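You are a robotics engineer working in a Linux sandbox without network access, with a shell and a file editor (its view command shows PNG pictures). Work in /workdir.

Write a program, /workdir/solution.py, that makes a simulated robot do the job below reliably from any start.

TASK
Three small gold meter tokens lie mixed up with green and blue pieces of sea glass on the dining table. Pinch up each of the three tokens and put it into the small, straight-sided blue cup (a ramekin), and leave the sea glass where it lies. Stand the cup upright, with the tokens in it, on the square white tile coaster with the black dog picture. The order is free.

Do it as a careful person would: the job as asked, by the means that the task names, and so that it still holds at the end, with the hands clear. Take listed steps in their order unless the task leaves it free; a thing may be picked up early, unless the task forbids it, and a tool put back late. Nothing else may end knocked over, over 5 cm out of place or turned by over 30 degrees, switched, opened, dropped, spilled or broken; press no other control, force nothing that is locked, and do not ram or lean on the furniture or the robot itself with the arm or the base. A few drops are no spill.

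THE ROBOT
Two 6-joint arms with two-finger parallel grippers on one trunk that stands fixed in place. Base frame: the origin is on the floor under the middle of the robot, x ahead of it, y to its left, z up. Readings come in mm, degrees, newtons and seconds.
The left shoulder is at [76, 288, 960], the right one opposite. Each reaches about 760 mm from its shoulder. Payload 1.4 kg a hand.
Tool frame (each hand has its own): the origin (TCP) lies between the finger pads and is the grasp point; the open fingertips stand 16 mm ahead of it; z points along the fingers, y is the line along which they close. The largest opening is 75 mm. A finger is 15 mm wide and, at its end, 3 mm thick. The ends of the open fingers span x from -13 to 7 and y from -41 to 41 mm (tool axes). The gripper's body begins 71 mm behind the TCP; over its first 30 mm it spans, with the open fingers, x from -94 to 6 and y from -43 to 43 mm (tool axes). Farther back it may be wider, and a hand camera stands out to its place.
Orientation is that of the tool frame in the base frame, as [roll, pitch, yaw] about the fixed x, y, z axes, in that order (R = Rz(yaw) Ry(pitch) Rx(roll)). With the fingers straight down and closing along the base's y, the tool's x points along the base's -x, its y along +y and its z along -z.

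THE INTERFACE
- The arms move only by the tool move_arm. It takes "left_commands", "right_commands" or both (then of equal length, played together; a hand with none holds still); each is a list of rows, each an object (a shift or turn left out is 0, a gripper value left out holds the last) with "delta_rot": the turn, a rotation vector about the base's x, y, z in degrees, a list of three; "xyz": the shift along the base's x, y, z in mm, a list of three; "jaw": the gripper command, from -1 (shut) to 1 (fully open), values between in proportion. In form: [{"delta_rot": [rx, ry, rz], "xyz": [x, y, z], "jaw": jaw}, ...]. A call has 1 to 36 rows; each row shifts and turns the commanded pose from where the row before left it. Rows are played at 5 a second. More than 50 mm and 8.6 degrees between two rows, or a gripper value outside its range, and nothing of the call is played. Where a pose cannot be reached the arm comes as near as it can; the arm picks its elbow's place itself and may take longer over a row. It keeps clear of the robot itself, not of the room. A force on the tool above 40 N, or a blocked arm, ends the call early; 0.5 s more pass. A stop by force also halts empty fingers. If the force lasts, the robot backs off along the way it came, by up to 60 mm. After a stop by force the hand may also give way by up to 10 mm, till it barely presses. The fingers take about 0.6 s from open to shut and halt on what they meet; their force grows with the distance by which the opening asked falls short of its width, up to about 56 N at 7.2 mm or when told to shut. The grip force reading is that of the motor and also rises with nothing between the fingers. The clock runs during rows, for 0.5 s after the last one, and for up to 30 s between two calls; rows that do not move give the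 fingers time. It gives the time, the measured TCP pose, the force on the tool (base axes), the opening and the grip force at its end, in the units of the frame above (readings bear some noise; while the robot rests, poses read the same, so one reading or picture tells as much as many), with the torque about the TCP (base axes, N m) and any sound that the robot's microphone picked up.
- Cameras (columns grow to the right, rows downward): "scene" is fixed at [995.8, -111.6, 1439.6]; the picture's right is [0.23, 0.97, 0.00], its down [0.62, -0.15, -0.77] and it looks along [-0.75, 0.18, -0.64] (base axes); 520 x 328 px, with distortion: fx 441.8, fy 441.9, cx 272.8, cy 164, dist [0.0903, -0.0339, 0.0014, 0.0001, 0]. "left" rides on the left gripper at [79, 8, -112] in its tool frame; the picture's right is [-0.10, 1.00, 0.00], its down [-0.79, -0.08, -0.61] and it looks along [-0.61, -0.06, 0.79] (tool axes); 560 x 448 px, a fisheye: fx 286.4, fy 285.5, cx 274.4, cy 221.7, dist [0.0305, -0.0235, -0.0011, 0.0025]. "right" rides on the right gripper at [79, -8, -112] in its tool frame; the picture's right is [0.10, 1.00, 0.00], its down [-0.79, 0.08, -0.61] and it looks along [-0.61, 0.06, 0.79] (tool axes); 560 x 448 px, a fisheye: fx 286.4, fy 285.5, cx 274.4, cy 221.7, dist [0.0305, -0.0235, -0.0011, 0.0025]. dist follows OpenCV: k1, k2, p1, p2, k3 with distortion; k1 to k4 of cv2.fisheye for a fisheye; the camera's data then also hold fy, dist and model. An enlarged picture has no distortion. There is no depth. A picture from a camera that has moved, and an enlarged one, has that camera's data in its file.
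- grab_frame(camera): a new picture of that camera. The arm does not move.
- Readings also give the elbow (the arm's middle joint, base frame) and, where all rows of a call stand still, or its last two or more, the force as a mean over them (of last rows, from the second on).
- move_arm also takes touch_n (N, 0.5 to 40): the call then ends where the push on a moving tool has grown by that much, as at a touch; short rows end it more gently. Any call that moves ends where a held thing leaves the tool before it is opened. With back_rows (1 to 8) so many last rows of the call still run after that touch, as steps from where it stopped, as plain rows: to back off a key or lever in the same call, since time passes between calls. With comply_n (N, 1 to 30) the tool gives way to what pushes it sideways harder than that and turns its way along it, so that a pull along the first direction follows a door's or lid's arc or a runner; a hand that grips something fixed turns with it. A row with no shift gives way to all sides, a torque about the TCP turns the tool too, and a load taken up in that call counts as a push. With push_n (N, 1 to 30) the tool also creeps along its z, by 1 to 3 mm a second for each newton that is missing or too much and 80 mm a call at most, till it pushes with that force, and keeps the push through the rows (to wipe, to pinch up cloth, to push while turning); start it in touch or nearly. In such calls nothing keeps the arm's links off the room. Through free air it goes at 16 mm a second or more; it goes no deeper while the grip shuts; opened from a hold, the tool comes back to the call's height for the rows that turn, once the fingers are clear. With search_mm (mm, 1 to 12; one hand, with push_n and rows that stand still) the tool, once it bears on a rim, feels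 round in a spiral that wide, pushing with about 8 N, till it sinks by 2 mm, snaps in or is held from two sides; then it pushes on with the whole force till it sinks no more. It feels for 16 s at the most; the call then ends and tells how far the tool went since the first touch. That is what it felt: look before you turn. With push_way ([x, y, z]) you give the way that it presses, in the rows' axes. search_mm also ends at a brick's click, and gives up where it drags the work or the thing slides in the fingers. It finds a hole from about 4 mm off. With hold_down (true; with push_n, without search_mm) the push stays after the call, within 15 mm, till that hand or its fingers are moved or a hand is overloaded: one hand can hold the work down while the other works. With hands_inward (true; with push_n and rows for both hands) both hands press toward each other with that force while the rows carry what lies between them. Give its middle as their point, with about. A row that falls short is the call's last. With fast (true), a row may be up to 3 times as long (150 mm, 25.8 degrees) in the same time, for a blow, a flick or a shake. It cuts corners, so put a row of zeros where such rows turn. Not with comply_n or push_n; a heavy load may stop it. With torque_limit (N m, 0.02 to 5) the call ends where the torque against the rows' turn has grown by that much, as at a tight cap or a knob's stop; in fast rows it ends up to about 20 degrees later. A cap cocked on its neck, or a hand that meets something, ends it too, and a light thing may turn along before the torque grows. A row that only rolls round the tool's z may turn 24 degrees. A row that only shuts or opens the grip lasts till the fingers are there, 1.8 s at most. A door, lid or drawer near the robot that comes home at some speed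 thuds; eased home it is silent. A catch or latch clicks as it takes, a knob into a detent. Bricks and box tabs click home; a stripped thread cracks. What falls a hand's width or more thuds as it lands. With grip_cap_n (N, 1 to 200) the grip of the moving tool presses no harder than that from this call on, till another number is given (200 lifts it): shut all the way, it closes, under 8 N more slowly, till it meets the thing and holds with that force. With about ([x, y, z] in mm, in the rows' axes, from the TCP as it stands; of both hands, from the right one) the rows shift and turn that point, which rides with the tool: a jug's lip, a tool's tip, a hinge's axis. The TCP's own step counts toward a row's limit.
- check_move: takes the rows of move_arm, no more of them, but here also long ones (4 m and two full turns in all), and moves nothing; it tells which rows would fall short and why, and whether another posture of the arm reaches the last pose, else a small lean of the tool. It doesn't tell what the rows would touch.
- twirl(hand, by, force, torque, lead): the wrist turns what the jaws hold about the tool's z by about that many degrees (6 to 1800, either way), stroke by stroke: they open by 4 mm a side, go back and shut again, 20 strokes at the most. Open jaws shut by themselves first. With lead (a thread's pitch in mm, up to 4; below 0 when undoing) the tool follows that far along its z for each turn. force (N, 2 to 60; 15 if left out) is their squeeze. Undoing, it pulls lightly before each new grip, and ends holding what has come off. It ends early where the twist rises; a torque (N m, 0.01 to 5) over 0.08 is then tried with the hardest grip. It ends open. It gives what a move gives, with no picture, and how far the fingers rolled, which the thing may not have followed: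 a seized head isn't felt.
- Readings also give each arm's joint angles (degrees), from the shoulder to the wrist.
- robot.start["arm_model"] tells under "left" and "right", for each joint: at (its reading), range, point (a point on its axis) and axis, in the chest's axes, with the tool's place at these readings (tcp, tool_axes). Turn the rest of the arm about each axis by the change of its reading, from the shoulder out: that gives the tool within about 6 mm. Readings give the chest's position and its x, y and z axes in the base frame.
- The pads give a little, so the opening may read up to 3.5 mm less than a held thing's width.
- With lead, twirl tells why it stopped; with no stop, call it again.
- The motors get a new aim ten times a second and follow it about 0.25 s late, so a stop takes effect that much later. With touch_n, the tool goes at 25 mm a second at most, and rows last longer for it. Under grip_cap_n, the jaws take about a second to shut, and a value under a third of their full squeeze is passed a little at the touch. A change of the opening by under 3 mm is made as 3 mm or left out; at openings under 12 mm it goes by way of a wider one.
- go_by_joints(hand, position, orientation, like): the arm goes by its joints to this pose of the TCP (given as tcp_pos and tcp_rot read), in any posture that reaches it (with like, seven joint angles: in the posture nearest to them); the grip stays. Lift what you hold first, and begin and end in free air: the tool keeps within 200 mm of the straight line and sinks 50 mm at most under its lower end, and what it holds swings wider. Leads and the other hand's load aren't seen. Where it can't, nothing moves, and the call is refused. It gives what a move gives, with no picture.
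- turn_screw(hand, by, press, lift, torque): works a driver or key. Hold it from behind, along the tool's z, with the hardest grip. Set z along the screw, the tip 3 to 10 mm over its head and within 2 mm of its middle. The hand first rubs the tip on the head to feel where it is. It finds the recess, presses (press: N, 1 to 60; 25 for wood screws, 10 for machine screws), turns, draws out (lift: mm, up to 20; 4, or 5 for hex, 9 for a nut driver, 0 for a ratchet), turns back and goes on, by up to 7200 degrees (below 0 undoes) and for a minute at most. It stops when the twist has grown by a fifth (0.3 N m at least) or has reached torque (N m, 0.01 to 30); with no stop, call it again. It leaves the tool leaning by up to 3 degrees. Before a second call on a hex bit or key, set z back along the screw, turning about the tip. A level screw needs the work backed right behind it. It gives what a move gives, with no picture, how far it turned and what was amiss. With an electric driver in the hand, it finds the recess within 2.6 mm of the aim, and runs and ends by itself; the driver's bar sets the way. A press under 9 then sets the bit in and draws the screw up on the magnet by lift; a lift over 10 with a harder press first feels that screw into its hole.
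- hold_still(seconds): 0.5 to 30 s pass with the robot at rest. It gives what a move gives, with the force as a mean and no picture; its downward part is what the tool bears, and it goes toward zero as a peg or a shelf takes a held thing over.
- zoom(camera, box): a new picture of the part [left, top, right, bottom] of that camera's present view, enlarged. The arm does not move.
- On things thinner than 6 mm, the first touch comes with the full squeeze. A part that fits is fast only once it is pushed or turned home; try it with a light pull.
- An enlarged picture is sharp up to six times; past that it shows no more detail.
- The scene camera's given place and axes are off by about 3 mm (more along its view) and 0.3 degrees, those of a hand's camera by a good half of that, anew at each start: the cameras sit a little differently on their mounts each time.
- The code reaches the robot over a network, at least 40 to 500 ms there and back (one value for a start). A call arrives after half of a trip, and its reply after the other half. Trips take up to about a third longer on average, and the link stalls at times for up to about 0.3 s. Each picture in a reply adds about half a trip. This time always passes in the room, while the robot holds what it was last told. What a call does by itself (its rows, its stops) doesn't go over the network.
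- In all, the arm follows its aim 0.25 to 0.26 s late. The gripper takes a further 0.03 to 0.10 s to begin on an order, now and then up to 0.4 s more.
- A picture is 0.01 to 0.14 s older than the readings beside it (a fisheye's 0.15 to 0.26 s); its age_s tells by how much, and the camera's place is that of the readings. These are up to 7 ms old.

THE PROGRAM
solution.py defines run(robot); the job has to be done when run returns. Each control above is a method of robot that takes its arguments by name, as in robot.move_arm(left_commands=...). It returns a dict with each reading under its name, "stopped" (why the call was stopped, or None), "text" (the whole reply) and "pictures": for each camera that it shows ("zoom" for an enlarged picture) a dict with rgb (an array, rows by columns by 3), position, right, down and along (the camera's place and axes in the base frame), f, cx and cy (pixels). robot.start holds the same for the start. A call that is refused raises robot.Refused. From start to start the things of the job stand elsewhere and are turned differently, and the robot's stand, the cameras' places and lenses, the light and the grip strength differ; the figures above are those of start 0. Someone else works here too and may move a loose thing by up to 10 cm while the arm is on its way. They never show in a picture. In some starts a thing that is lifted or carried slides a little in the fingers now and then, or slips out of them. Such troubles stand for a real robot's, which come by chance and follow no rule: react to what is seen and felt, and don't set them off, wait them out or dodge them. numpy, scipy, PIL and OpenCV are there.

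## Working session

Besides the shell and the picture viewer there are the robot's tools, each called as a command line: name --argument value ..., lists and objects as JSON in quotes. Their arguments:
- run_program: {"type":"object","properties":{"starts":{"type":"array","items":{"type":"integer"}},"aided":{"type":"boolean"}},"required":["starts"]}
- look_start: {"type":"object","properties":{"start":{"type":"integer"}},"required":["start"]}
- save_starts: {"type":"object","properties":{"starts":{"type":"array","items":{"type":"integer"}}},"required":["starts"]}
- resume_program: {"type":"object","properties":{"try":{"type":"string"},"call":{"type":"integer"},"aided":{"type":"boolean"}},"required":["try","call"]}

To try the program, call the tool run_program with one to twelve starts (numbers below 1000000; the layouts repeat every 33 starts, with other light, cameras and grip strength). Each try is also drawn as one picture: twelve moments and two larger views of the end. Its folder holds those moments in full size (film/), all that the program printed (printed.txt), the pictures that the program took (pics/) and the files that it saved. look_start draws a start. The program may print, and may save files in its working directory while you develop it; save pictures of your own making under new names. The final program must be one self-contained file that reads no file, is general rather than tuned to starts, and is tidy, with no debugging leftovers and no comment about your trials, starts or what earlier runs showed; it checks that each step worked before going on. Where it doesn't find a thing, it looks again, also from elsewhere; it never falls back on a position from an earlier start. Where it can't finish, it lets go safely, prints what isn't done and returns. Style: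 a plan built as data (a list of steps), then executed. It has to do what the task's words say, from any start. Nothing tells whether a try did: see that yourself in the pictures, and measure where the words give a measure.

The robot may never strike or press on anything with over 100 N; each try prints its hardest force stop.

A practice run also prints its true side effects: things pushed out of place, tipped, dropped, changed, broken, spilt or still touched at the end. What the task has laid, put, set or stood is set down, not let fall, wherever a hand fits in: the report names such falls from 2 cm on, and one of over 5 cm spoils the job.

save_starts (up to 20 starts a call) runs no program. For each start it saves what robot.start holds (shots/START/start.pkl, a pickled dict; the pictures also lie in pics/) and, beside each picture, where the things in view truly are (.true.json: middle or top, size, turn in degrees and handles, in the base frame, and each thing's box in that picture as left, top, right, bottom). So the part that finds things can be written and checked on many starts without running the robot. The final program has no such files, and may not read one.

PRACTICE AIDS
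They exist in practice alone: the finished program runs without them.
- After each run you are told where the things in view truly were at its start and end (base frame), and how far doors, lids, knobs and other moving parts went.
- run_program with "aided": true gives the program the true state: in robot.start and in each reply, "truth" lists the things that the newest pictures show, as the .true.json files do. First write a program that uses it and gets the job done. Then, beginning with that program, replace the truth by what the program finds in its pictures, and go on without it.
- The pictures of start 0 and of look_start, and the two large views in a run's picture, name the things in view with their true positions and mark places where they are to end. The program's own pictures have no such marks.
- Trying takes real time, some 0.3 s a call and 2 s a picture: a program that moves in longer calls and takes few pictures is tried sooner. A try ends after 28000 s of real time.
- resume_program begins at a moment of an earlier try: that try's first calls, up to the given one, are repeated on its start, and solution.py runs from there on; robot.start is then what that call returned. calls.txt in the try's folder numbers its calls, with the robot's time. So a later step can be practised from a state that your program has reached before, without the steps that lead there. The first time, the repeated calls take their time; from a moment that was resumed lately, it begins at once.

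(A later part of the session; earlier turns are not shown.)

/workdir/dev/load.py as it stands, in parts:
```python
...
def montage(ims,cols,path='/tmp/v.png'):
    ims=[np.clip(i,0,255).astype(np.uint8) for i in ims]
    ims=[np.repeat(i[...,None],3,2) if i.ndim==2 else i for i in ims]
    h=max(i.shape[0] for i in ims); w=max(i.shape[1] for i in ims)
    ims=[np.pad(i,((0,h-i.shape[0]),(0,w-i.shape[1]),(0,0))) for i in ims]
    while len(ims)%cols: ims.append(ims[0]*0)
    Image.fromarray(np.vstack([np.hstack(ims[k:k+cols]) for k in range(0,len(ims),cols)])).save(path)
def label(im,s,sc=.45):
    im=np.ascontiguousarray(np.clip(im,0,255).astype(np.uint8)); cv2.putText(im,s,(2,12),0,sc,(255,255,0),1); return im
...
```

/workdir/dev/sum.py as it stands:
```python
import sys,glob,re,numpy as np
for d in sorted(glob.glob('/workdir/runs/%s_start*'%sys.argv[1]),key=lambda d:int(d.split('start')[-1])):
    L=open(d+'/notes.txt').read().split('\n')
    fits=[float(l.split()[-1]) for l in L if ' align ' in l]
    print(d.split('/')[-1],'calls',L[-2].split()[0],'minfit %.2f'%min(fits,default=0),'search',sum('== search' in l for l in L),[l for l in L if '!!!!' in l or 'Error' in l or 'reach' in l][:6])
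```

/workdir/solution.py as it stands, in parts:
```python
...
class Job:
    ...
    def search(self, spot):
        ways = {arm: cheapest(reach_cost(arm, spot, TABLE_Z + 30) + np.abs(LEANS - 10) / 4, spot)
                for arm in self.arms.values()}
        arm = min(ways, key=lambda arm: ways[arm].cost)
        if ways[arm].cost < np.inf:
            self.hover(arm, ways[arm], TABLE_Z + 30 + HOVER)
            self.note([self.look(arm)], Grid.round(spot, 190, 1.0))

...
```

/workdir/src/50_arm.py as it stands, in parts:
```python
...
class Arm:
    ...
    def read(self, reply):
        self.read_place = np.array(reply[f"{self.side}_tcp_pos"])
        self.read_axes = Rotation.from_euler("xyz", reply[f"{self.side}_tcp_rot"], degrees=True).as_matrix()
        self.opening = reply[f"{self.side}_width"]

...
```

run_program --starts '[114,116,118,119,120,121,122,123,128,129]'

```text
start 114: the program ran to its end; ended at 220 s after 183 calls; force stops 0; side effects: none; picture: runs/014_start114/film.png
truly, at the start (base frame, mm): meter token middle [441.0, 36.0, 751.0], turned 46.0 degrees; ramekin middle [550.0, 44.0, 771.0], turned 85.0 degrees; meter token middle [432.0, 81.0, 751.0], turned -16.0 degrees; meter token middle [443.0, 272.0, 751.0], turned 144.0 degrees; tile coaster middle [512.0, -96.0, 754.0], turned -80.0 degrees; sea glass middle [449.0, 210.0, 754.0], turned 180.0 degrees; sea glass middle [591.0, 160.0, 754.0], turned 180.0 degrees; sea glass middle [621.0, 20.0, 754.0], turned 180.0 degrees
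truly, at the end (base frame, mm): meter token middle [514.0, -94.0, 765.0], turned 43.0 degrees; ramekin middle [516.0, -97.0, 779.0], turned 87.0 degrees; meter token middle [515.0, -95.0, 768.0], turned -16.0 degrees; meter token middle [517.0, -100.0, 771.0], turned 125.0 degrees; tile coaster middle [512.0, -96.0, 754.0], turned -80.0 degrees; sea glass middle [449.0, 210.0, 754.0], turned 180.0 degrees
truly, parts that move: back charger bay slides from 0 (shut) to 0 (open) mm: -0 at the start, -0 to -0 on the way, -0 at the end; front charger bay slides from 0 (shut) to 0 (open) mm: -0 at the start, -0 to -0 on the way, -0 at the end; lighter switch slides from 0 (shut) to 10 (open) mm: 0 at the start, 0 to 0 on the way, 0 at the end; remote control battery flap turns from 0 (shut) to 125 (open) degrees: -0 at the start, -0 to -0 on the way, -0 at the end; remote control channel up button slides from 0 (shut) to 2 (open) mm: -0 at the start, -0 to -0 on the way, -0 at the end
The tokens are in the cup, which stands on the coaster.

start 116: the program ran to its end; ended at 260 s after 193 calls; force stops 0; side effects: none; picture: runs/014_start116/film.png
truly, at the start (base frame, mm): meter token middle [515.0, 32.0, 751.0], turned -54.0 degrees; ramekin middle [516.0, -46.0, 771.0], turned -12.0 degrees; meter token middle [416.0, -75.0, 751.0], turned -12.0 degrees; meter token middle [476.0, 34.0, 751.0], turned 12.0 degrees; tile coaster middle [480.0, -224.0, 754.0], turned 129.0 degrees; sea glass middle [449.0, 110.0, 754.0], turned 180.0 degrees; sea glass middle [621.0, -80.0, 754.0], turned 180.0 degrees; sea glass middle [591.0, 60.0, 754.0], turned 180.0 degrees
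truly, at the end (base frame, mm): meter token middle [485.0, -230.0, 771.0], turned 4.0 degrees; ramekin middle [481.0, -227.0, 779.0], turned -11.0 degrees; meter token middle [479.0, -228.0, 768.0], turned 14.0 degrees; tile coaster middle [480.0, -224.0, 754.0], turned 129.0 degrees; sea glass middle [449.0, 110.0, 754.0], turned 180.0 degrees
truly, parts that move: back charger bay slides from 0 (shut) to 0 (open) mm: -0 at the start, -0 to -0 on the way, -0 at the end; front charger bay slides from 0 (shut) to 0 (open) mm: -0 at the start, -0 to -0 on the way, -0 at the end
The tokens are in the cup, which stands on the coaster.

start 118: the program ran to its end; ended at 300 s after 190 calls; force stops 0; side effects: none; picture: runs/014_start118/film.png
truly, at the start (base frame, mm): meter token middle [419.0, 72.0, 751.0], turned 169.0 degrees; ramekin middle [501.0, -18.0, 771.0], turned -78.0 degrees; meter token middle [530.0, 153.0, 751.0], turned 128.0 degrees; meter token middle [595.0, 165.0, 751.0], turned -85.0 degrees; tile coaster middle [457.0, -174.0, 754.0], turned 53.0 degrees; sea glass middle [449.0, 160.0, 754.0], turned 180.0 degrees; sea glass middle [591.0, 110.0, 754.0], turned 180.0 degrees; sea glass middle [621.0, -30.0, 754.0], turned 180.0 degrees
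truly, at the end (base frame, mm): meter token middle [460.0, -179.0, 765.0], turned 164.0 degrees; ramekin middle [463.0, -177.0, 779.0], turned -85.0 degrees; meter token middle [462.0, -181.0, 768.0], turned 105.0 degrees; meter token middle [460.0, -179.0, 771.0], turned -113.0 degrees; tile coaster middle [457.0, -174.0, 754.0], turned 53.0 degrees; sea glass middle [449.0, 160.0, 754.0], turned 180.0 degrees
truly, parts that move: back charger bay slides from 0 (shut) to 0 (open) mm: -0 at the start, -0 to -0 on the way, -0 at the end; front charger bay slides from 0 (shut) to 0 (open) mm: -0 at the start, -0 to -0 on the way, -0 at the end; lighter switch slides from 0 (shut) to 10 (open) mm: 0 at the start, 0 to 0 on the way, 0 at the end; remote control battery flap turns from 0 (shut) to 125 (open) degrees: -0 at the start, -0 to -0 on the way, -0 at the end; remote control channel up button slides from 0 (shut) to 2 (open) mm: -0 at the start, -0 to -0 on the way, -0 at the end
The tokens are in the cup, which stands on the coaster.

start 119: the program ran to its end; ended at 394 s after 254 calls; force stops 0; side effects: none; picture: runs/014_start119/film.png
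truly, at the start (base frame, mm): meter token middle [449.0, 44.0, 751.0], turned 174.0 degrees; ramekin middle [465.0, -67.0, 771.0], turned 81.0 degrees; meter token middle [561.0, -55.0, 751.0], turned 120.0 degrees; meter token middle [509.0, 83.0, 751.0], turned 42.0 degrees; tile coaster middle [474.0, -322.0, 754.0], turned -32.0 degrees; sea glass middle [621.0, -80.0, 754.0], turned -180.0 degrees; sea glass middle [449.0, 110.0, 754.0], turned -180.0 degrees
truly, at the end (base frame, mm): meter token middle [458.0, -319.0, 765.0], turned 139.0 degrees; ramekin middle [469.0, -321.0, 779.0], turned 42.0 degrees; meter token middle [458.0, -321.0, 771.0], turned 74.0 degrees; meter token middle [474.0, -318.0, 768.0], turned 3.0 degrees; tile coaster middle [474.0, -322.0, 754.0], turned -32.0 degrees; sea glass middle [449.0, 110.0, 754.0], turned -180.0 degrees
truly, parts that move: back charger bay slides from 0 (shut) to 0 (open) mm: -0 at the start, -0 to -0 on the way, -0 at the end; front charger bay slides from 0 (shut) to 0 (open) mm: -0 at the start, -0 to -0 on the way, -0 at the end; remote control battery flap turns from 0 (shut) to 125 (open) degrees: -0 at the start, -0 to -0 on the way, -0 at the end; lighter switch slides from 0 (shut) to 10 (open) mm: 0 at the start, 0 to 0 on the way, 0 at the end
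The tokens are in the cup, which stands on the coaster.

start 120: the program ran to its end; ended at 257 s after 220 calls; force stops 0; side effects: none; picture: runs/014_start120/film.png
truly, at the start (base frame, mm): meter token middle [411.0, -56.0, 751.0], turned 114.0 degrees; ramekin middle [517.0, -8.0, 771.0], turned 171.0 degrees; meter token middle [413.0, 52.0, 751.0], turned 124.0 degrees; meter token middle [549.0, 83.0, 751.0], turned -102.0 degrees; tile coaster middle [486.0, -163.0, 754.0], turned 164.0 degrees; sea glass middle [449.0, 160.0, 754.0], turned 180.0 degrees; sea glass middle [591.0, 110.0, 754.0], turned 180.0 degrees; sea glass middle [621.0, -30.0, 754.0], turned 180.0 degrees
truly, at the end (base frame, mm): meter token middle [482.0, -170.0, 771.0], turned 146.0 degrees; ramekin middle [484.0, -166.0, 779.0], turned -178.0 degrees; meter token middle [484.0, -165.0, 765.0], turned 105.0 degrees; meter token middle [482.0, -166.0, 768.0], turned -97.0 degrees; tile coaster middle [486.0, -163.0, 754.0], turned 164.0 degrees; sea glass middle [449.0, 160.0, 754.0], turned 180.0 degrees
truly, parts that move: back charger bay slides from 0 (shut) to 0 (open) mm: -0 at the start, -0 to -0 on the way, -0 at the end; front charger bay slides from 0 (shut) to 0 (open) mm: -0 at the start, -0 to -0 on the way, -0 at the end; lighter switch slides from 0 (shut) to 10 (open) mm: 0 at the start, 0 to 0 on the way, 0 at the end
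Looking and planning anew: the right arm was stopped in row 4 (right hand): the held thing left the tool; the commanded pose is now the measured one.
The tokens are in the cup, which stands on the coaster.

start 121: the program ran to its end; ended at 298 s after 252 calls; force stops 0; side effects: none; picture: runs/014_start121/film.png
truly, at the start (base frame, mm): meter token middle [414.0, 25.0, 751.0], turned 60.0 degrees; ramekin middle [530.0, -40.0, 771.0], turned 180.0 degrees; meter token middle [453.0, -32.0, 751.0], turned 117.0 degrees; meter token middle [542.0, 39.0, 751.0], turned -4.0 degrees; tile coaster middle [476.0, -172.0, 754.0], turned 130.0 degrees; sea glass middle [449.0, 110.0, 754.0], turned 180.0 degrees; sea glass middle [591.0, 60.0, 754.0], turned 180.0 degrees; sea glass middle [621.0, -80.0, 754.0], turned 180.0 degrees
truly, at the end (base frame, mm): meter token middle [469.0, -180.0, 765.0], turned 74.0 degrees; ramekin middle [477.0, -174.0, 779.0], turned -175.0 degrees; meter token middle [475.0, -178.0, 768.0], turned 109.0 degrees; meter token middle [474.0, -171.0, 771.0], turned -12.0 degrees; tile coaster middle [476.0, -172.0, 754.0], turned 130.0 degrees; sea glass middle [449.0, 110.0, 754.0], turned 180.0 degrees
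truly, parts that move: back charger bay slides from 0 (shut) to 0 (open) mm: -0 at the start, -0 to -0 on the way, -0 at the end; front charger bay slides from 0 (shut) to 0 (open) mm: -0 at the start, -0 to -0 on the way, -0 at the end; remote control battery flap turns from 0 (shut) to 125 (open) degrees: -0 at the start, -0 to -0 on the way, -0 at the end; lighter switch slides from 0 (shut) to 10 (open) mm: 0 at the start, 0 to 0 on the way, 0 at the end
Looking and planning anew: the right arm was stopped in row 1 (right hand): the held thing left the tool; the commanded pose is now the measured one.
The tokens are in the cup, which stands on the coaster.

start 122: the program ran to its end; ended at 236 s after 188 calls; force stops 0; side effects: none; picture: runs/014_start122/film.png
truly, at the start (base frame, mm): meter token middle [566.0, -34.0, 751.0], turned -69.0 degrees; ramekin middle [423.0, -17.0, 771.0], turned -139.0 degrees; meter token middle [409.0, 78.0, 751.0], turned -61.0 degrees; meter token middle [371.0, 42.0, 751.0], turned -157.0 degrees; tile coaster middle [501.0, -148.0, 754.0], turned -29.0 degrees; sea glass middle [310.0, 42.0, 754.0], turned -135.0 degrees; sea glass middle [445.0, 107.0, 754.0], turned -135.0 degrees; back charger bay middle [504.0, 328.0, 786.0], slid to -0.0 (shut 0.0, open 0.0); front charger bay middle [474.0, 357.0, 786.0], slid to -0.0 (shut 0.0, open 0.0); battery charger middle [486.0, 334.0, 765.0], turned -135.0 degrees; sea glass middle [566.0, 29.0, 754.0], turned -135.0 degrees; arc lighter middle [448.0, 448.0, 757.0], turned -45.0 degrees; lighter switch middle [433.0, 433.0, 767.0], slid to 0.0 (shut 0.0, open 10.0); remote control battery flap middle [248.0, 461.0, 768.0], turned to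 -0.0 degrees (shut 0.0, open 125.0); candle snuffer middle [387.0, 472.0, 766.0], turned -45.0 degrees; remote control channel up button middle [317.0, 504.0, 772.0], slid to -0.0 (shut 0.0, open 2.0)
truly, at the end (base frame, mm): meter token middle [500.0, -155.0, 771.0], turned -70.0 degrees; ramekin middle [502.0, -153.0, 779.0], turned -148.0 degrees; meter token middle [494.0, -144.0, 765.0], turned -55.0 degrees; meter token middle [497.0, -149.0, 768.0], turned -164.0 degrees; tile coaster middle [501.0, -148.0, 754.0], turned -29.0 degrees; remote control battery flap middle [248.0, 461.0, 768.0], turned to -0.0 degrees (shut 0.0, open 125.0); remote control channel up button middle [317.0, 504.0, 772.0], slid to -0.0 (shut 0.0, open 2.0); remote control middle [299.0, 511.0, 760.0], turned -45.0 degrees; candle snuffer middle [387.0, 472.0, 766.0], turned -45.0 degrees; remote control power button middle [343.0, 555.0, 772.0], slid to -0.0 (shut 0.0, open 2.0); lighter switch middle [433.0, 433.0, 767.0], slid to 0.0 (shut 0.0, open 10.0); arc lighter middle [448.0, 448.0, 757.0], turned -45.0 degrees; front charger bay middle [474.0, 357.0, 786.0], slid to -0.0 (shut 0.0, open 0.0); battery charger middle [486.0, 334.0, 765.0], turned -135.0 degrees; back charger bay middle [504.0, 328.0, 786.0], slid to -0.0 (shut 0.0, open 0.0); pillar candle middle [580.0, 509.0, 776.0], turned -135.0 degrees
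truly, parts that move: back charger bay slides from 0 (shut) to 0 (open) mm: -0 at the start, -0 to -0 on the way, -0 at the end; front charger bay slides from 0 (shut) to 0 (open) mm: -0 at the start, -0 to -0 on the way, -0 at the end; lighter switch slides from 0 (shut) to 10 (open) mm: 0 at the start, 0 to 0 on the way, 0 at the end; remote control battery flap turns from 0 (shut) to 125 (open) degrees: -0 at the start, -0 to -0 on the way, -0 at the end; remote control channel up button slides from 0 (shut) to 2 (open) mm: -0 at the start, -0 to -0 on the way, -0 at the end; remote control channel down button slides from 0 (shut) to 2 (open) mm: -0 at the start, -0 to -0 on the way, -0 at the end; remote control power button slides from 0 (shut) to 2 (open) mm: -0 at the start, -0 to -0 on the way, -0 at the end; battery tester test button slides from 0 (shut) to 2 (open) mm: -0 at the start, -0 to -0 on the way, -0 at the end
The tokens are in the cup, which stands on the coaster.

start 123: the program ran to its end; ended at 220 s after 174 calls; force stops 0; side effects: none; picture: runs/014_start123/film.png
truly, at the start (base frame, mm): meter token middle [388.0, -91.0, 751.0], turned 30.0 degrees; ramekin middle [479.0, -18.0, 771.0], turned -171.0 degrees; meter token middle [422.0, 68.0, 751.0], turned 84.0 degrees; meter token middle [596.0, 95.0, 751.0], turned -72.0 degrees; tile coaster middle [447.0, -280.0, 754.0], turned -66.0 degrees; sea glass middle [399.0, 110.0, 754.0], turned 180.0 degrees; sea glass middle [571.0, -80.0, 754.0], turned 180.0 degrees; sea glass middle [541.0, 60.0, 754.0], turned 180.0 degrees
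truly, at the end (base frame, mm): meter token middle [432.0, -279.0, 765.0], turned 5.0 degrees; ramekin middle [443.0, -280.0, 779.0], turned 162.0 degrees; meter token middle [438.0, -278.0, 768.0], turned 59.0 degrees; meter token middle [444.0, -278.0, 771.0], turned -94.0 degrees; tile coaster middle [447.0, -280.0, 754.0], turned -66.0 degrees; sea glass middle [399.0, 110.0, 754.0], turned 180.0 degrees
truly, parts that move: back charger bay slides from 0 (shut) to 0 (open) mm: -0 at the start, -0 to -0 on the way, -0 at the end; remote control battery flap turns from 0 (shut) to 125 (open) degrees: -0 at the start, -0 to -0 on the way, -0 at the end; front charger bay slides from 0 (shut) to 0 (open) mm: -0 at the start, -0 to -0 on the way, -0 at the end; lighter switch slides from 0 (shut) to 10 (open) mm: 0 at the start, 0 to 0 on the way, 0 at the end
The tokens are in the cup, which stands on the coaster.

start 128: the program ran to its end; ended at 239 s after 185 calls; force stops 0; side effects: none; picture: runs/014_start128/film.png
truly, at the start (base frame, mm): meter token middle [416.0, 15.0, 751.0], turned -121.0 degrees; ramekin middle [519.0, -19.0, 771.0], turned -18.0 degrees; meter token middle [434.0, 80.0, 751.0], turned -20.0 degrees; meter token middle [463.0, 236.0, 751.0], turned -70.0 degrees; tile coaster middle [497.0, -181.0, 754.0], turned 19.0 degrees; sea glass middle [449.0, 160.0, 754.0], turned -180.0 degrees; sea glass middle [591.0, 111.0, 754.0], turned -180.0 degrees; sea glass middle [621.0, -30.0, 754.0], turned -180.0 degrees
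truly, at the end (base frame, mm): meter token middle [500.0, -182.0, 765.0], turned -110.0 degrees; ramekin middle [497.0, -183.0, 779.0], turned -8.0 degrees; meter token middle [494.0, -187.0, 768.0], turned -20.0 degrees; meter token middle [494.0, -182.0, 771.0], turned -80.0 degrees; tile coaster middle [497.0, -181.0, 754.0], turned 19.0 degrees; sea glass middle [449.0, 160.0, 754.0], turned -180.0 degrees
truly, parts that move: back charger bay slides from 0 (shut) to 0 (open) mm: -0 at the start, -0 to -0 on the way, -0 at the end; remote control battery flap turns from 0 (shut) to 125 (open) degrees: -0 at the start, -0 to -0 on the way, -0 at the end; lighter switch slides from 0 (shut) to 10 (open) mm: 0 at the start, 0 to 0 on the way, 0 at the end; remote control channel up button slides from 0 (shut) to 2 (open) mm: -0 at the start, -0 to -0 on the way, -0 at the end; front charger bay slides from 0 (shut) to 0 (open) mm: -0 at the start, -0 to -0 on the way, -0 at the end
The tokens are in the cup, which stands on the coaster.

start 129: the program ran to its end; ended at 228 s after 184 calls; force stops 0; side effects: none; picture: runs/014_start129/film.png
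truly, at the start (base frame, mm): meter token middle [499.0, -2.0, 751.0], turned 27.0 degrees; ramekin middle [563.0, 25.0, 771.0], turned -175.0 degrees; meter token middle [473.0, 85.0, 751.0], turned 62.0 degrees; meter token middle [559.0, 218.0, 751.0], turned 58.0 degrees; tile coaster middle [525.0, -193.0, 754.0], turned 96.0 degrees; sea glass middle [499.0, 160.0, 754.0], turned 180.0 degrees; sea glass middle [641.0, 110.0, 754.0], turned 180.0 degrees
truly, at the end (base frame, mm): meter token middle [533.0, -197.0, 771.0], turned 37.0 degrees; ramekin middle [533.0, -195.0, 779.0], turned -179.0 degrees; meter token middle [531.0, -195.0, 768.0], turned 48.0 degrees; tile coaster middle [525.0, -193.0, 754.0], turned 96.0 degrees; sea glass middle [499.0, 160.0, 754.0], turned 180.0 degrees
truly, parts that move: back charger bay slides from 0 (shut) to 0 (open) mm: -0 at the start, -0 to -0 on the way, -0 at the end; front charger bay slides from 0 (shut) to 0 (open) mm: -0 at the start, -0 to -0 on the way, -0 at the end; lighter switch slides from 0 (shut) to 10 (open) mm: 0 at the start, 0 to 0 on the way, 0 at the end; remote control battery flap turns from 0 (shut) to 125 (open) degrees: -0 at the start, -0 to -0 on the way, -0 at the end; remote control channel up button slides from 0 (shut) to 2 (open) mm: -0 at the start, -0 to -0 on the way, -0 at the end; remote control channel down button slides from 0 (shut) to 2 (open) mm: -0 at the start, -0 to -0 on the way, -0 at the end
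The tokens are in the cup, which stands on the coaster.
```

```bash
cd /workdir; cp solution.py dev/good_014.py; python dev/sum.py 014 | cut -c1-100; python dev/pin.py 014 | cut -c1-28,45-150 | awk '{print}' | head -70
```

```text
014_start114 calls 183 minfit 0.40 search 4 []
014_start116 calls 193 minfit 0.39 search 0 []
014_start118 calls 190 minfit 0.40 search 4 []
014_start119 calls 254 minfit 0.43 search 0 []
014_start120 calls 220 minfit 0.40 search 0 ['50 !!!! the right arm was stopped in row 4 (right hand
014_start121 calls 252 minfit 0.29 search 1 ['103 !!!! the right arm was stopped in row 1 (right han
014_start122 calls 188 minfit 0.35 search 0 []
014_start123 calls 174 minfit 0.39 search 0 []
014_start128 calls 185 minfit 0.45 search 0 []
014_start129 calls 184 minfit 0.39 search 0 []
114  29 l y-35 l15.0 n5 z 0.) lag( 1.4  1.5) dith( 2.2 -1.0) tip-tok( 2.4 -1.7)
114  44 l y-35 l15.0 n6 z 0.) lag( 3.5  0.7) dith(-0.1 -0.8) tip-tok( 0.3 -2.2) SHUT( 1.0  0.1) w22.8 ok
114  81 l y-25 l15.0 n5 z 0.) lag( 1.1  1.2) dith( 0.6 -0.7) tip-tok( 0.4 -2.0) SHUT( 0.6 -0.1) w22.8 ok
114 115 l y-5 l15.0 n6 z-0.5 lag( 2.4 -0.6) dith( 0.2 -0.4) tip-tok(-0.6 -0.8) SHUT( 1.1  0.1) w22.8 ok
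116  17 r y25 l15.0 n5 z 0.4 lag( 0.2 -0.3) dith( 0.3 -0.0) tip-tok(-5.2  0.6)
116  32 r y25 l15.0 n6 z 0.5 lag( 2.8  0.5) dith( 0.3 -1.5) tip-tok( 0.2 -0.7) SHUT( 0.5 -0.3) w22.9 ok
116  69 r y25 l25.0 n6 z 1.1 lag( 3.3 -0.3) dith( 0.6  0.1) tip-tok( 1.9  0.0) SHUT( 3.6  1.1) w23.7 ok
116 112 l y-75 l25.0 n5 z 0.) lag( 2.5  1.1) dith( 0.0 -0.3) tip-tok(-1.8  2.0)
116 128 l y-75 l25.0 n4 z 1.) lag(-1.4 -0.8) dith( 1.4  1.2) tip-tok(-1.8  0.2) SHUT( 3.4  3.4) w22.6 ok
118  33 l y-35 l15.0 n5 z-0.) lag( 0.2  1.5) dith( 0.5 -1.1) tip-tok(-5.5 -0.8)
118  48 l y-35 l15.0 n5 z-0.) lag( 1.0  1.0) dith( 0.4 -1.7) tip-tok(-1.8 -1.3) SHUT( 0.8  1.1) w23.5 ok
118  83 l y-25 l15.0 n6 z-1.) lag( 3.2  0.2) dith( 0.5 -0.6) tip-tok(-2.8  2.0) SHUT(-0.1  0.3) w22.8 ok
118 120 l y-15 l25.0 n7 z-1.) lag( 3.3 -0.1) dith( 0.5 -1.7) tip-tok(-1.5 -0.9) SHUT( 2.3  0.9) w22.8 ok
119  19 r y35 l20.0 n6 z-4.0 lag( 2.5  0.1) dith( 1.8  0.5) tip-tok(-4.6  1.8)
119  35 r y35 l20.0 n3 z 1.7 lag( 2.8  2.1) dith( 0.4  0.1) tip-tok( 9.7 -1.0)
119  47 r y35 l20.0 n9 z-4.2 lag( 2.7 -0.9) dith( 0.5  0.7) tip-tok(-4.7 -0.6)
119  68 r y35 l20.0 n7 z-3.9 lag( 2.8 -0.7) dith( 0.3  0.5) tip-tok(-0.0  0.3) SHUT( 0.6  0.2) w22.8 ok
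119 113 l y-25 l20.0 n6 z-1.) lag( 3.1 -2.0) dith( 0.2  1.4) tip-tok(-2.8 -0.5)
119 130 l y-25 l20.0 n6 z-0.) lag( 2.2 -2.4) dith( 0.2  0.9) tip-tok(-1.0  0.9) SHUT( 0.7  0.1) w22.8 ok
119 171 r y45 l25.0 n8 z-4.4 lag( 3.0  0.4) dith( 0.2 -0.2) tip-tok(-3.2 -1.1)
119 190 r y45 l25.0 n7 z-4.0 lag( 2.4 -1.1) dith( 0.4  0.4) tip-tok( 1.3 -1.6) SHUT( 0.3 -0.0) w22.8 ok
120  17 r y5 l15.0 n6 z-1.4 lag( 3.1  1.6) dith( 0.5  0.5) tip-tok(-5.2  0.7)
120  33 r y5 l15.0 n6 z-1.4 lag( 2.7  2.6) dith( 0.4  0.4) tip-tok( 0.3  0.8) SHUT( 0.4  0.2) w22.8 ok
120  67 l y-5 l15.0 n5 z 2.5 lag( 2.7  0.3) dith( 0.5  0.0) tip-tok( 1.4 -1.6)
120  82 l y-5 l15.0 n5 z 2.2 lag( 0.8  0.2) dith( 0.5 -1.3) tip-tok(-1.9 -0.7) SHUT( 0.5 -0.3) w23.8 ok
120 117 l y-25 l20.0 n6 z-1.) lag( 2.3  0.1) dith( 0.7  1.0) tip-tok(-1.9  0.5) SHUT( 2.4 -0.7) w22.8 ok
120 157 r y25 l25.0 n6 z-1.5 lag( 3.3 -1.0) dith( 0.7  0.2) tip-tok(-1.0  1.0) SHUT( 4.5  0.4) w23.2 ok
121  19 r y5 l15.0 n7 z-5.9 lag( 4.0 -0.5) dith( 0.4  1.4) tip-tok(-6.2  0.8)
121  36 r y5 l15.0 n7 z-6.0 lag( 0.9  3.5) dith( 0.0  0.0) tip-tok(-1.8  2.4) SHUT( 0.2  0.2) w23.4 ok
121  76 r y-5 l20.0 n7 z-6.4 lag( 2.7  0.6) dith( 0.5  0.9) tip-tok(-7.0 -0.4)
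121  93 r y-5 l20.0 n7 z-6.2 lag( 0.2  3.2) dith( 0.2  0.2) tip-tok(-0.5  2.3) SHUT( 2.8  1.6) w0.0 103 !!!! the right arm was stopped
121 123 r y65 l15.0 n7 z-6.7 lag( 3.3 -1.0) dith( 0.4 -1.5) tip-tok(-4.8 -2.8)
121 140 r y65 l15.0 n7 z-6.7 lag( 1.8 -1.8) dith( 0.2  0.2) tip-tok(-1.7 -1.9) SHUT( 0.1 -0.2) w22.8 ok
121 184 l y-25 l25.0 n6 z-1.) lag( 1.7 -1.0) dith( 0.3 -0.6) tip-tok(-1.4  0.2) SHUT( 1.8  0.3) w23.6 ok
122  18 l y-65 l10.0 n6 z-0.) lag( 2.8  0.8) dith( 0.2 -1.2) tip-tok(-1.6 -1.5) SHUT( 0.2  0.1) w22.8 ok
122  54 l y-45 l20.0 n5 z 0.) lag( 2.8 -0.3) dith( 0.2 -1.5) tip-tok(-3.2 -1.1)
122  68 l y-45 l20.0 n5 z 0.) lag( 1.6  1.4) dith( 0.1 -1.3) tip-tok( 0.4 -1.1) SHUT( 0.2 -1.3) w22.8 ok
122 108 r y25 l25.0 n4 z 1.2 lag( 0.0 -1.8) dith( 0.5  0.9) tip-tok(-2.6  0.4)
122 122 r y25 l25.0 n5 z 1.3 lag( 2.4 -0.6) dith( 0.4  1.4) tip-tok( 2.0  2.4) SHUT(-0.1 -0.5) w23.4 ok
123  18 r y35 l15.0 n6 z-0.9 lag( 2.9  0.3) dith( 0.5  0.0) tip-tok(-1.4 -1.1) SHUT( 0.4  0.4) w23.2 ok
123  54 r y35 l20.0 n6 z-1.2 lag( 2.4  2.1) dith( 0.9 -0.0) tip-tok( 0.4 -1.5) SHUT( 1.1  0.4) w23.2 ok
123  96 l y-25 l25.0 n4 z 1.) lag(-1.6 -1.6) dith( 4.0  0.1) tip-tok(-1.9 -1.8)
123 109 l y-25 l25.0 n3 z 1.) lag(-1.5 -0.9) dith( 0.3 -0.5) tip-tok(-0.5 -0.8) SHUT( 1.6 -0.4) w23.0 ok
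128  17 r y15 l15.0 n6 z-0.4 lag( 1.5  1.8) dith( 0.1  0.2) tip-tok(-1.9  1.5) SHUT( 0.5 -0.2) w22.9 ok
128  55 r y45 l20.0 n6 z-0.8 lag( 3.2 -2.6) dith( 0.0  0.3) tip-tok(-0.6  0.1) SHUT( 2.8  0.4) w23.1 ok
128 102 l y-15 l15.0 n6 z-2.) lag( 2.9  0.3) dith( 0.3 -0.4) tip-tok(-3.5 -0.4)
128 118 l y-15 l15.0 n6 z-2.) lag( 1.7  0.2) dith( 0.3 -0.1) tip-tok(-1.6  0.3) SHUT( 0.8 -0.9) w23.8 ok
129  17 l y-25 l15.0 n6 z-0.) lag( 2.9 -1.2) dith( 0.4 -0.1) tip-tok(-1.2 -1.7) SHUT( 0.6  0.4) w23.7 ok
129  55 l y-15 l20.0 n6 z-2.) lag( 2.5 -0.3) dith( 0.1  0.7) tip-tok(-2.3  0.7)
129  71 l y-15 l20.0 n6 z-1.) lag( 2.9 -0.3) dith( 0.3  0.6) tip-tok( 1.4  1.7) SHUT( 2.9 -0.3) w22.8 ok
129 113 r y25 l25.0 n6 z-0.2 lag( 3.7  1.8) dith( 0.7  0.6) tip-tok( 1.1  1.7) SHUT( 3.5  0.7) w22.8 ok
```

```bash
cd /workdir; grep '==' runs/014_start119/notes.txt | cut -c1-60 | paste - - | expand -t 58; for s in 120 121; do grep -B7 '!!!!' runs/014_start$s/notes.txt | cut -c1-110; done
```

```text
0 == let_go                                               0 == survey
7 == pinch_token right [460.0, 40.0, 750.0]               86 == lay_token_in_cup right None
100 == pinch_token left [520.0, 78.0, 750.0]              147 == lay_token_in_cup left None
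161 == pinch_token right [570.0, -58.0, 750.0]            208 == lay_token_in_cup right None
221 == grip_cup right [482.0, -322.0, 758.0]              232 == stand_cup right [482.0, -322.0, 758.0]
248 == let_go                                             248 == survey
254 == let_go                                             
46     tip [411.7, -49.2, 772.9] y5 l15.1 r0.1 lag [-2.3, -0.3, 2.7] F [0.0, -0.0, -3.0] w 22.80 21.70 
47     tip [411.1, -49.7, 785.0] y5 l15.2 r0.1 lag [-4.6, -1.9, 2.8] F [2.0, 0.0, -2.0] w 22.80 21.40 
48     tip [411.1, -49.9, 796.9] y5 l15.4 r0.4 lag [-3.9, -1.9, 2.7] F [-1.0, -0.0, -2.0] w 22.80 21.20 
49     tip [413.2, -49.4, 811.5] y5 l15.3 r0.2 lag [-1.8, -1.6, 5.3] F [4.0, 3.0, -1.0] w 22.80 22.10 
49 == lay_token_in_cup right None
49  > carry [512.2, -2.6, 810.0] y35 l25.0 r0.0
50     tip [467.1, -21.6, 820.5] y21 l21.5 r0.9 lag [50.4, 24.8, 2.2] F [-1.0, 0.0, 0.0] w 0.00 7.90 stopped i
50 !!!! the right arm was stopped in row 4 (right hand): the held thing left the tool; the commanded pose is n
97     tip [461.0, -29.4, 748.5] y-5 l20.1 r0.1 lag [0.5, 2.9, 3.7] F [-0.0, -0.0, 2.0] w 35.50 0.00 
98     tip [461.1, -29.3, 744.4] y-5 l20.1 r0.1 lag [0.6, 3.0, 3.6] F [-0.0, 1.0, 1.0] w 35.50 0.00 
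99     tip [461.0, -29.1, 744.0] y-5 l20.1 r0.1 lag [0.5, 3.2, 7.2] F [-2.0, -0.0, 4.0] w 35.50 0.10 
100     tip [461.0, -29.1, 743.8] y-5 l20.1 r0.1 lag [0.5, 3.2, 11.0] F [-2.0, -1.0, 6.0] w 35.50 0.10 
101     tip [461.2, -28.9, 743.8] y-5 l20.1 r0.1 lag [0.7, 3.4, 15.0] F [-2.0, -1.0, 5.0] w 28.10 0.70 
102    find_token_rim [461.5, -31.2, 743.8]
103     tip [464.1, -27.5, 744.9] y-5 l20.8 r0.1 lag [3.4, 4.8, 16.1] F [2.0, 1.0, -0.0] w 0.00 3.70 stopped i
103 !!!! the right arm was stopped in row 1 (right hand): the held thing left the tool; the commanded pose is 
```

```bash
cd /workdir; awk '$1>=31 && $1<=40' runs/014_start119/notes.txt | cut -c1-110; python - <<'EOF'
exec(open('/workdir/dev/load.py').read())
ims=[]
for run,ids in (('014_start121',(102,45)),('014_start119',(40,)),('014_start120',(166,164,165))):
    log=pickle.load(open('runs/'+run+'/log.pkl','rb'))
    for i in ids:
        while log[i][0]!='zoom': i-=1
        ims.append(label(cv2.resize(np.asarray(log[i][2]['pictures']['zoom']['rgb']),(440,440)),run[9:]+' %d'%i))
montage(ims[:4],4)
EOF
head -5 runs/014_start121/calls.txt | cut -c1-150; sed -n '101,104p' runs/014_start121/calls.txt | cut -c1-150
```

```text
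31     tip [457.5, 43.6, 759.5] y35 l19.7 r0.4 lag [2.8, 3.2, 3.3] F [-1.0, -2.0, -2.0] w 36.50 0.20 
32     tip [459.5, 44.7, 771.7] y35 l20.8 r0.6 lag [-0.9, -0.7, 3.6] F [5.0, 3.0, -2.0] w 36.50 0.00 
33     tip [459.3, 46.0, 781.2] y35 l21.4 r0.7 lag [-1.3, 0.0, 1.1] F [-1.0, -1.0, -0.0] w 36.50 0.00 
33  > settle [465.3, 45.5, 772.0] y35 l20.0 r0.0
34     tip [465.0, 48.8, 786.0] y35 l21.3 r0.6 lag [6.0, 3.2, -2.4] F [-4.0, -4.0, -0.0] w 36.50 0.00 
35     tip [463.7, 45.4, 769.9] y35 l19.2 r-0.2 lag [-1.0, 0.5, -9.4] F [-9.0, -7.0, 0.0] w 36.50 0.00 
35  > touch_down [463.0, 43.6, 750.0] y35 l20.0 r0.0
36     tip [462.1, 42.3, 752.3] y35 l19.6 r-0.3 lag [-3.2, 0.2, -13.0] F [3.0, 2.0, 0.0] w 36.50 0.10 
37     tip [463.4, 43.6, 752.3] y35 l20.0 r-0.3 lag [-1.1, 3.6, -1.0] F [2.0, 1.0, 2.0] w 36.50 0.20 
38     tip [465.7, 43.4, 752.0] y35 l20.3 r-0.3 lag [1.1, 3.3, 2.7] F [-3.0, -2.0, 1.0] w 36.50 0.00 
39     tip [466.0, 43.7, 751.7] y35 l20.5 r-0.3 lag [1.3, 3.6, 6.4] F [1.0, 1.0, 2.0] w 29.30 0.00 
40    find_token_rim [457.5, 39.0, 751.7]
1 2.4 s move_arm
2 4.5 s move_arm
3 4.6 s grab_frame
4 4.7 s zoom
5 4.8 s zoom
101 119.6 s move_arm
102 119.7 s zoom
103 121.6 s move_arm
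104 122.8 s move_arm
```

View /tmp/v.png

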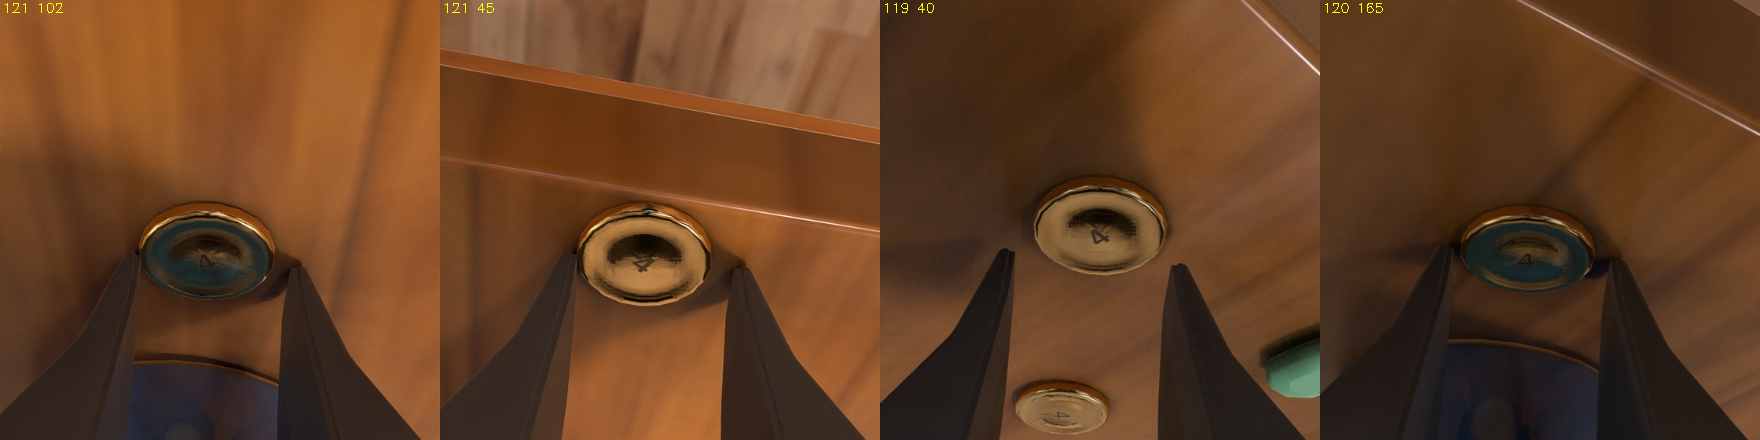

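```bash
cd /workdir; python - <<'EOF'
import glob,re,numpy as np,collections
P=lambda l:np.array(eval(re.search(r'\[.*?\]',l).group()))
R=collections.defaultdict(list)
for f in sorted(glob.glob('/workdir/runs/01[124]_*/notes.txt')):
    L=open(f).read().split('\n'); cur=''
    for i,l in enumerate(L):
        if '== ' in l: cur=l.split()[2]
        if '> touch_down' in l:
            j=i+1;T=[]
            while ' tip ' in L[j]: T.append(L[j]); j+=1
            T=T[:-1]; z=[P(t)[2] for t in T]; F=[P(t.split(' F ')[1])[2] for t in T]
            for k in range(len(T)):
                key='free' if z[k]>z[-1]+2.5 else 'last-%d'%min(len(T)-1-k,2)
                R[cur,key].append(F[k])
for k in sorted(R): print(k,sorted(collections.Counter(int(x) for x in R[k]).items()))
EOF
cat > dev/exp7.py <<'EOF'
CAP,DOWN=12,0
def run(robot):
    s='right'
    def go(rows,**k):
        r=robot.move_arm(**{s+'_commands':rows},**k); print(r[s+'_tcp_pos'],r[s+'_width'],r[s+'_finger_force'],r[s+'_wrist_force'][2],(r['stopped'] or '')[:50])
    print(robot.start[s+'_tcp_pos'] if s+'_tcp_pos' in robot.start else '')
    if DOWN: go([{'xyz':[0,0,-DOWN/2]}]*2+[{}])
    go([{'jaw':-1},{},{}],grip_cap_n=CAP)
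    go([{'xyz':[0,0,10]}]*6+[{}])
EOF
cp dev/exp7.py solution.py
```

```text
('pinch_token', 'free') [(-1, 2), (0, 21), (1, 102), (2, 152), (3, 11)]
('pinch_token', 'last-0') [(1, 2), (2, 1), (3, 3), (4, 18), (5, 33), (6, 39), (7, 22), (8, 8), (9, 4), (10, 2)]
('pinch_token', 'last-1') [(0, 2), (1, 1), (2, 11), (3, 21), (4, 50), (5, 28), (6, 15), (7, 4)]
('pinch_token', 'last-2') [(-1, 1), (0, 5), (1, 39), (2, 61), (3, 32), (4, 20), (5, 1)]
('stand_cup', 'free') [(-2, 2), (-1, 11), (0, 50), (1, 15), (2, 2)]
('stand_cup', 'last-0') [(1, 1), (2, 1), (3, 5), (4, 9), (5, 2), (6, 4), (7, 1), (8, 1), (10, 2)]
('stand_cup', 'last-1') [(1, 3), (2, 8), (3, 6), (4, 7), (6, 1), (8, 1)]
('stand_cup', 'last-2') [(0, 8), (1, 11), (2, 8), (5, 1)]
```

resume_program --try "014_start121" --call 101

```text
start 121: the program ran to its end; ended at 124 s after 2 calls; force stops 0; side effects: none; picture: runs/015_start121/film.png
truly, at the start (base frame, mm): meter token middle [414.0, 25.0, 751.0], turned 60.0 degrees; ramekin middle [530.0, -40.0, 771.0], turned 180.0 degrees; meter token middle [453.0, -32.0, 751.0], turned 117.0 degrees; meter token middle [542.0, 39.0, 751.0], turned -4.0 degrees; tile coaster middle [476.0, -172.0, 754.0], turned 130.0 degrees; sea glass middle [449.0, 110.0, 754.0], turned 180.0 degrees; sea glass middle [591.0, 60.0, 754.0], turned 180.0 degrees; sea glass middle [621.0, -80.0, 754.0], turned 180.0 degrees
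truly, at the end (base frame, mm): meter token middle [521.0, -46.0, 757.0], turned 72.0 degrees; ramekin middle [530.0, -40.0, 771.0], turned 180.0 degrees; meter token middle [442.0, -30.0, 751.0], turned 123.0 degrees; meter token middle [542.0, 39.0, 751.0], turned -4.0 degrees; tile coaster middle [476.0, -172.0, 754.0], turned 130.0 degrees; sea glass middle [449.0, 110.0, 754.0], turned 180.0 degrees; sea glass middle [591.0, 60.0, 754.0], turned 180.0 degrees; sea glass middle [621.0, -80.0, 754.0], turned 180.0 degrees; jar candle middle [800.0, -200.0, 800.0], turned 180.0 degrees; back charger bay middle [788.0, 175.0, 786.0], slid to -0.0 (shut 0.0, open 0.0); battery charger middle [780.0, 192.0, 765.0], turned -180.0 degrees; front charger bay middle [788.0, 217.0, 786.0], slid to -0.0 (shut 0.0, open 0.0)
truly, parts that move: back charger bay slides from 0 (shut) to 0 (open) mm: -0 at the start, -0 to -0 on the way, -0 at the end; front charger bay slides from 0 (shut) to 0 (open) mm: -0 at the start, -0 to -0 on the way, -0 at the end
[455.3, -20.3, 773.8]
[459.9, -20.0, 775.1] 0.0 0.2 0.8 stopped in row 3 (right hand): the held thing left
[456.9, -22.3, 824.4] 0.0 0.1 -1.8
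```

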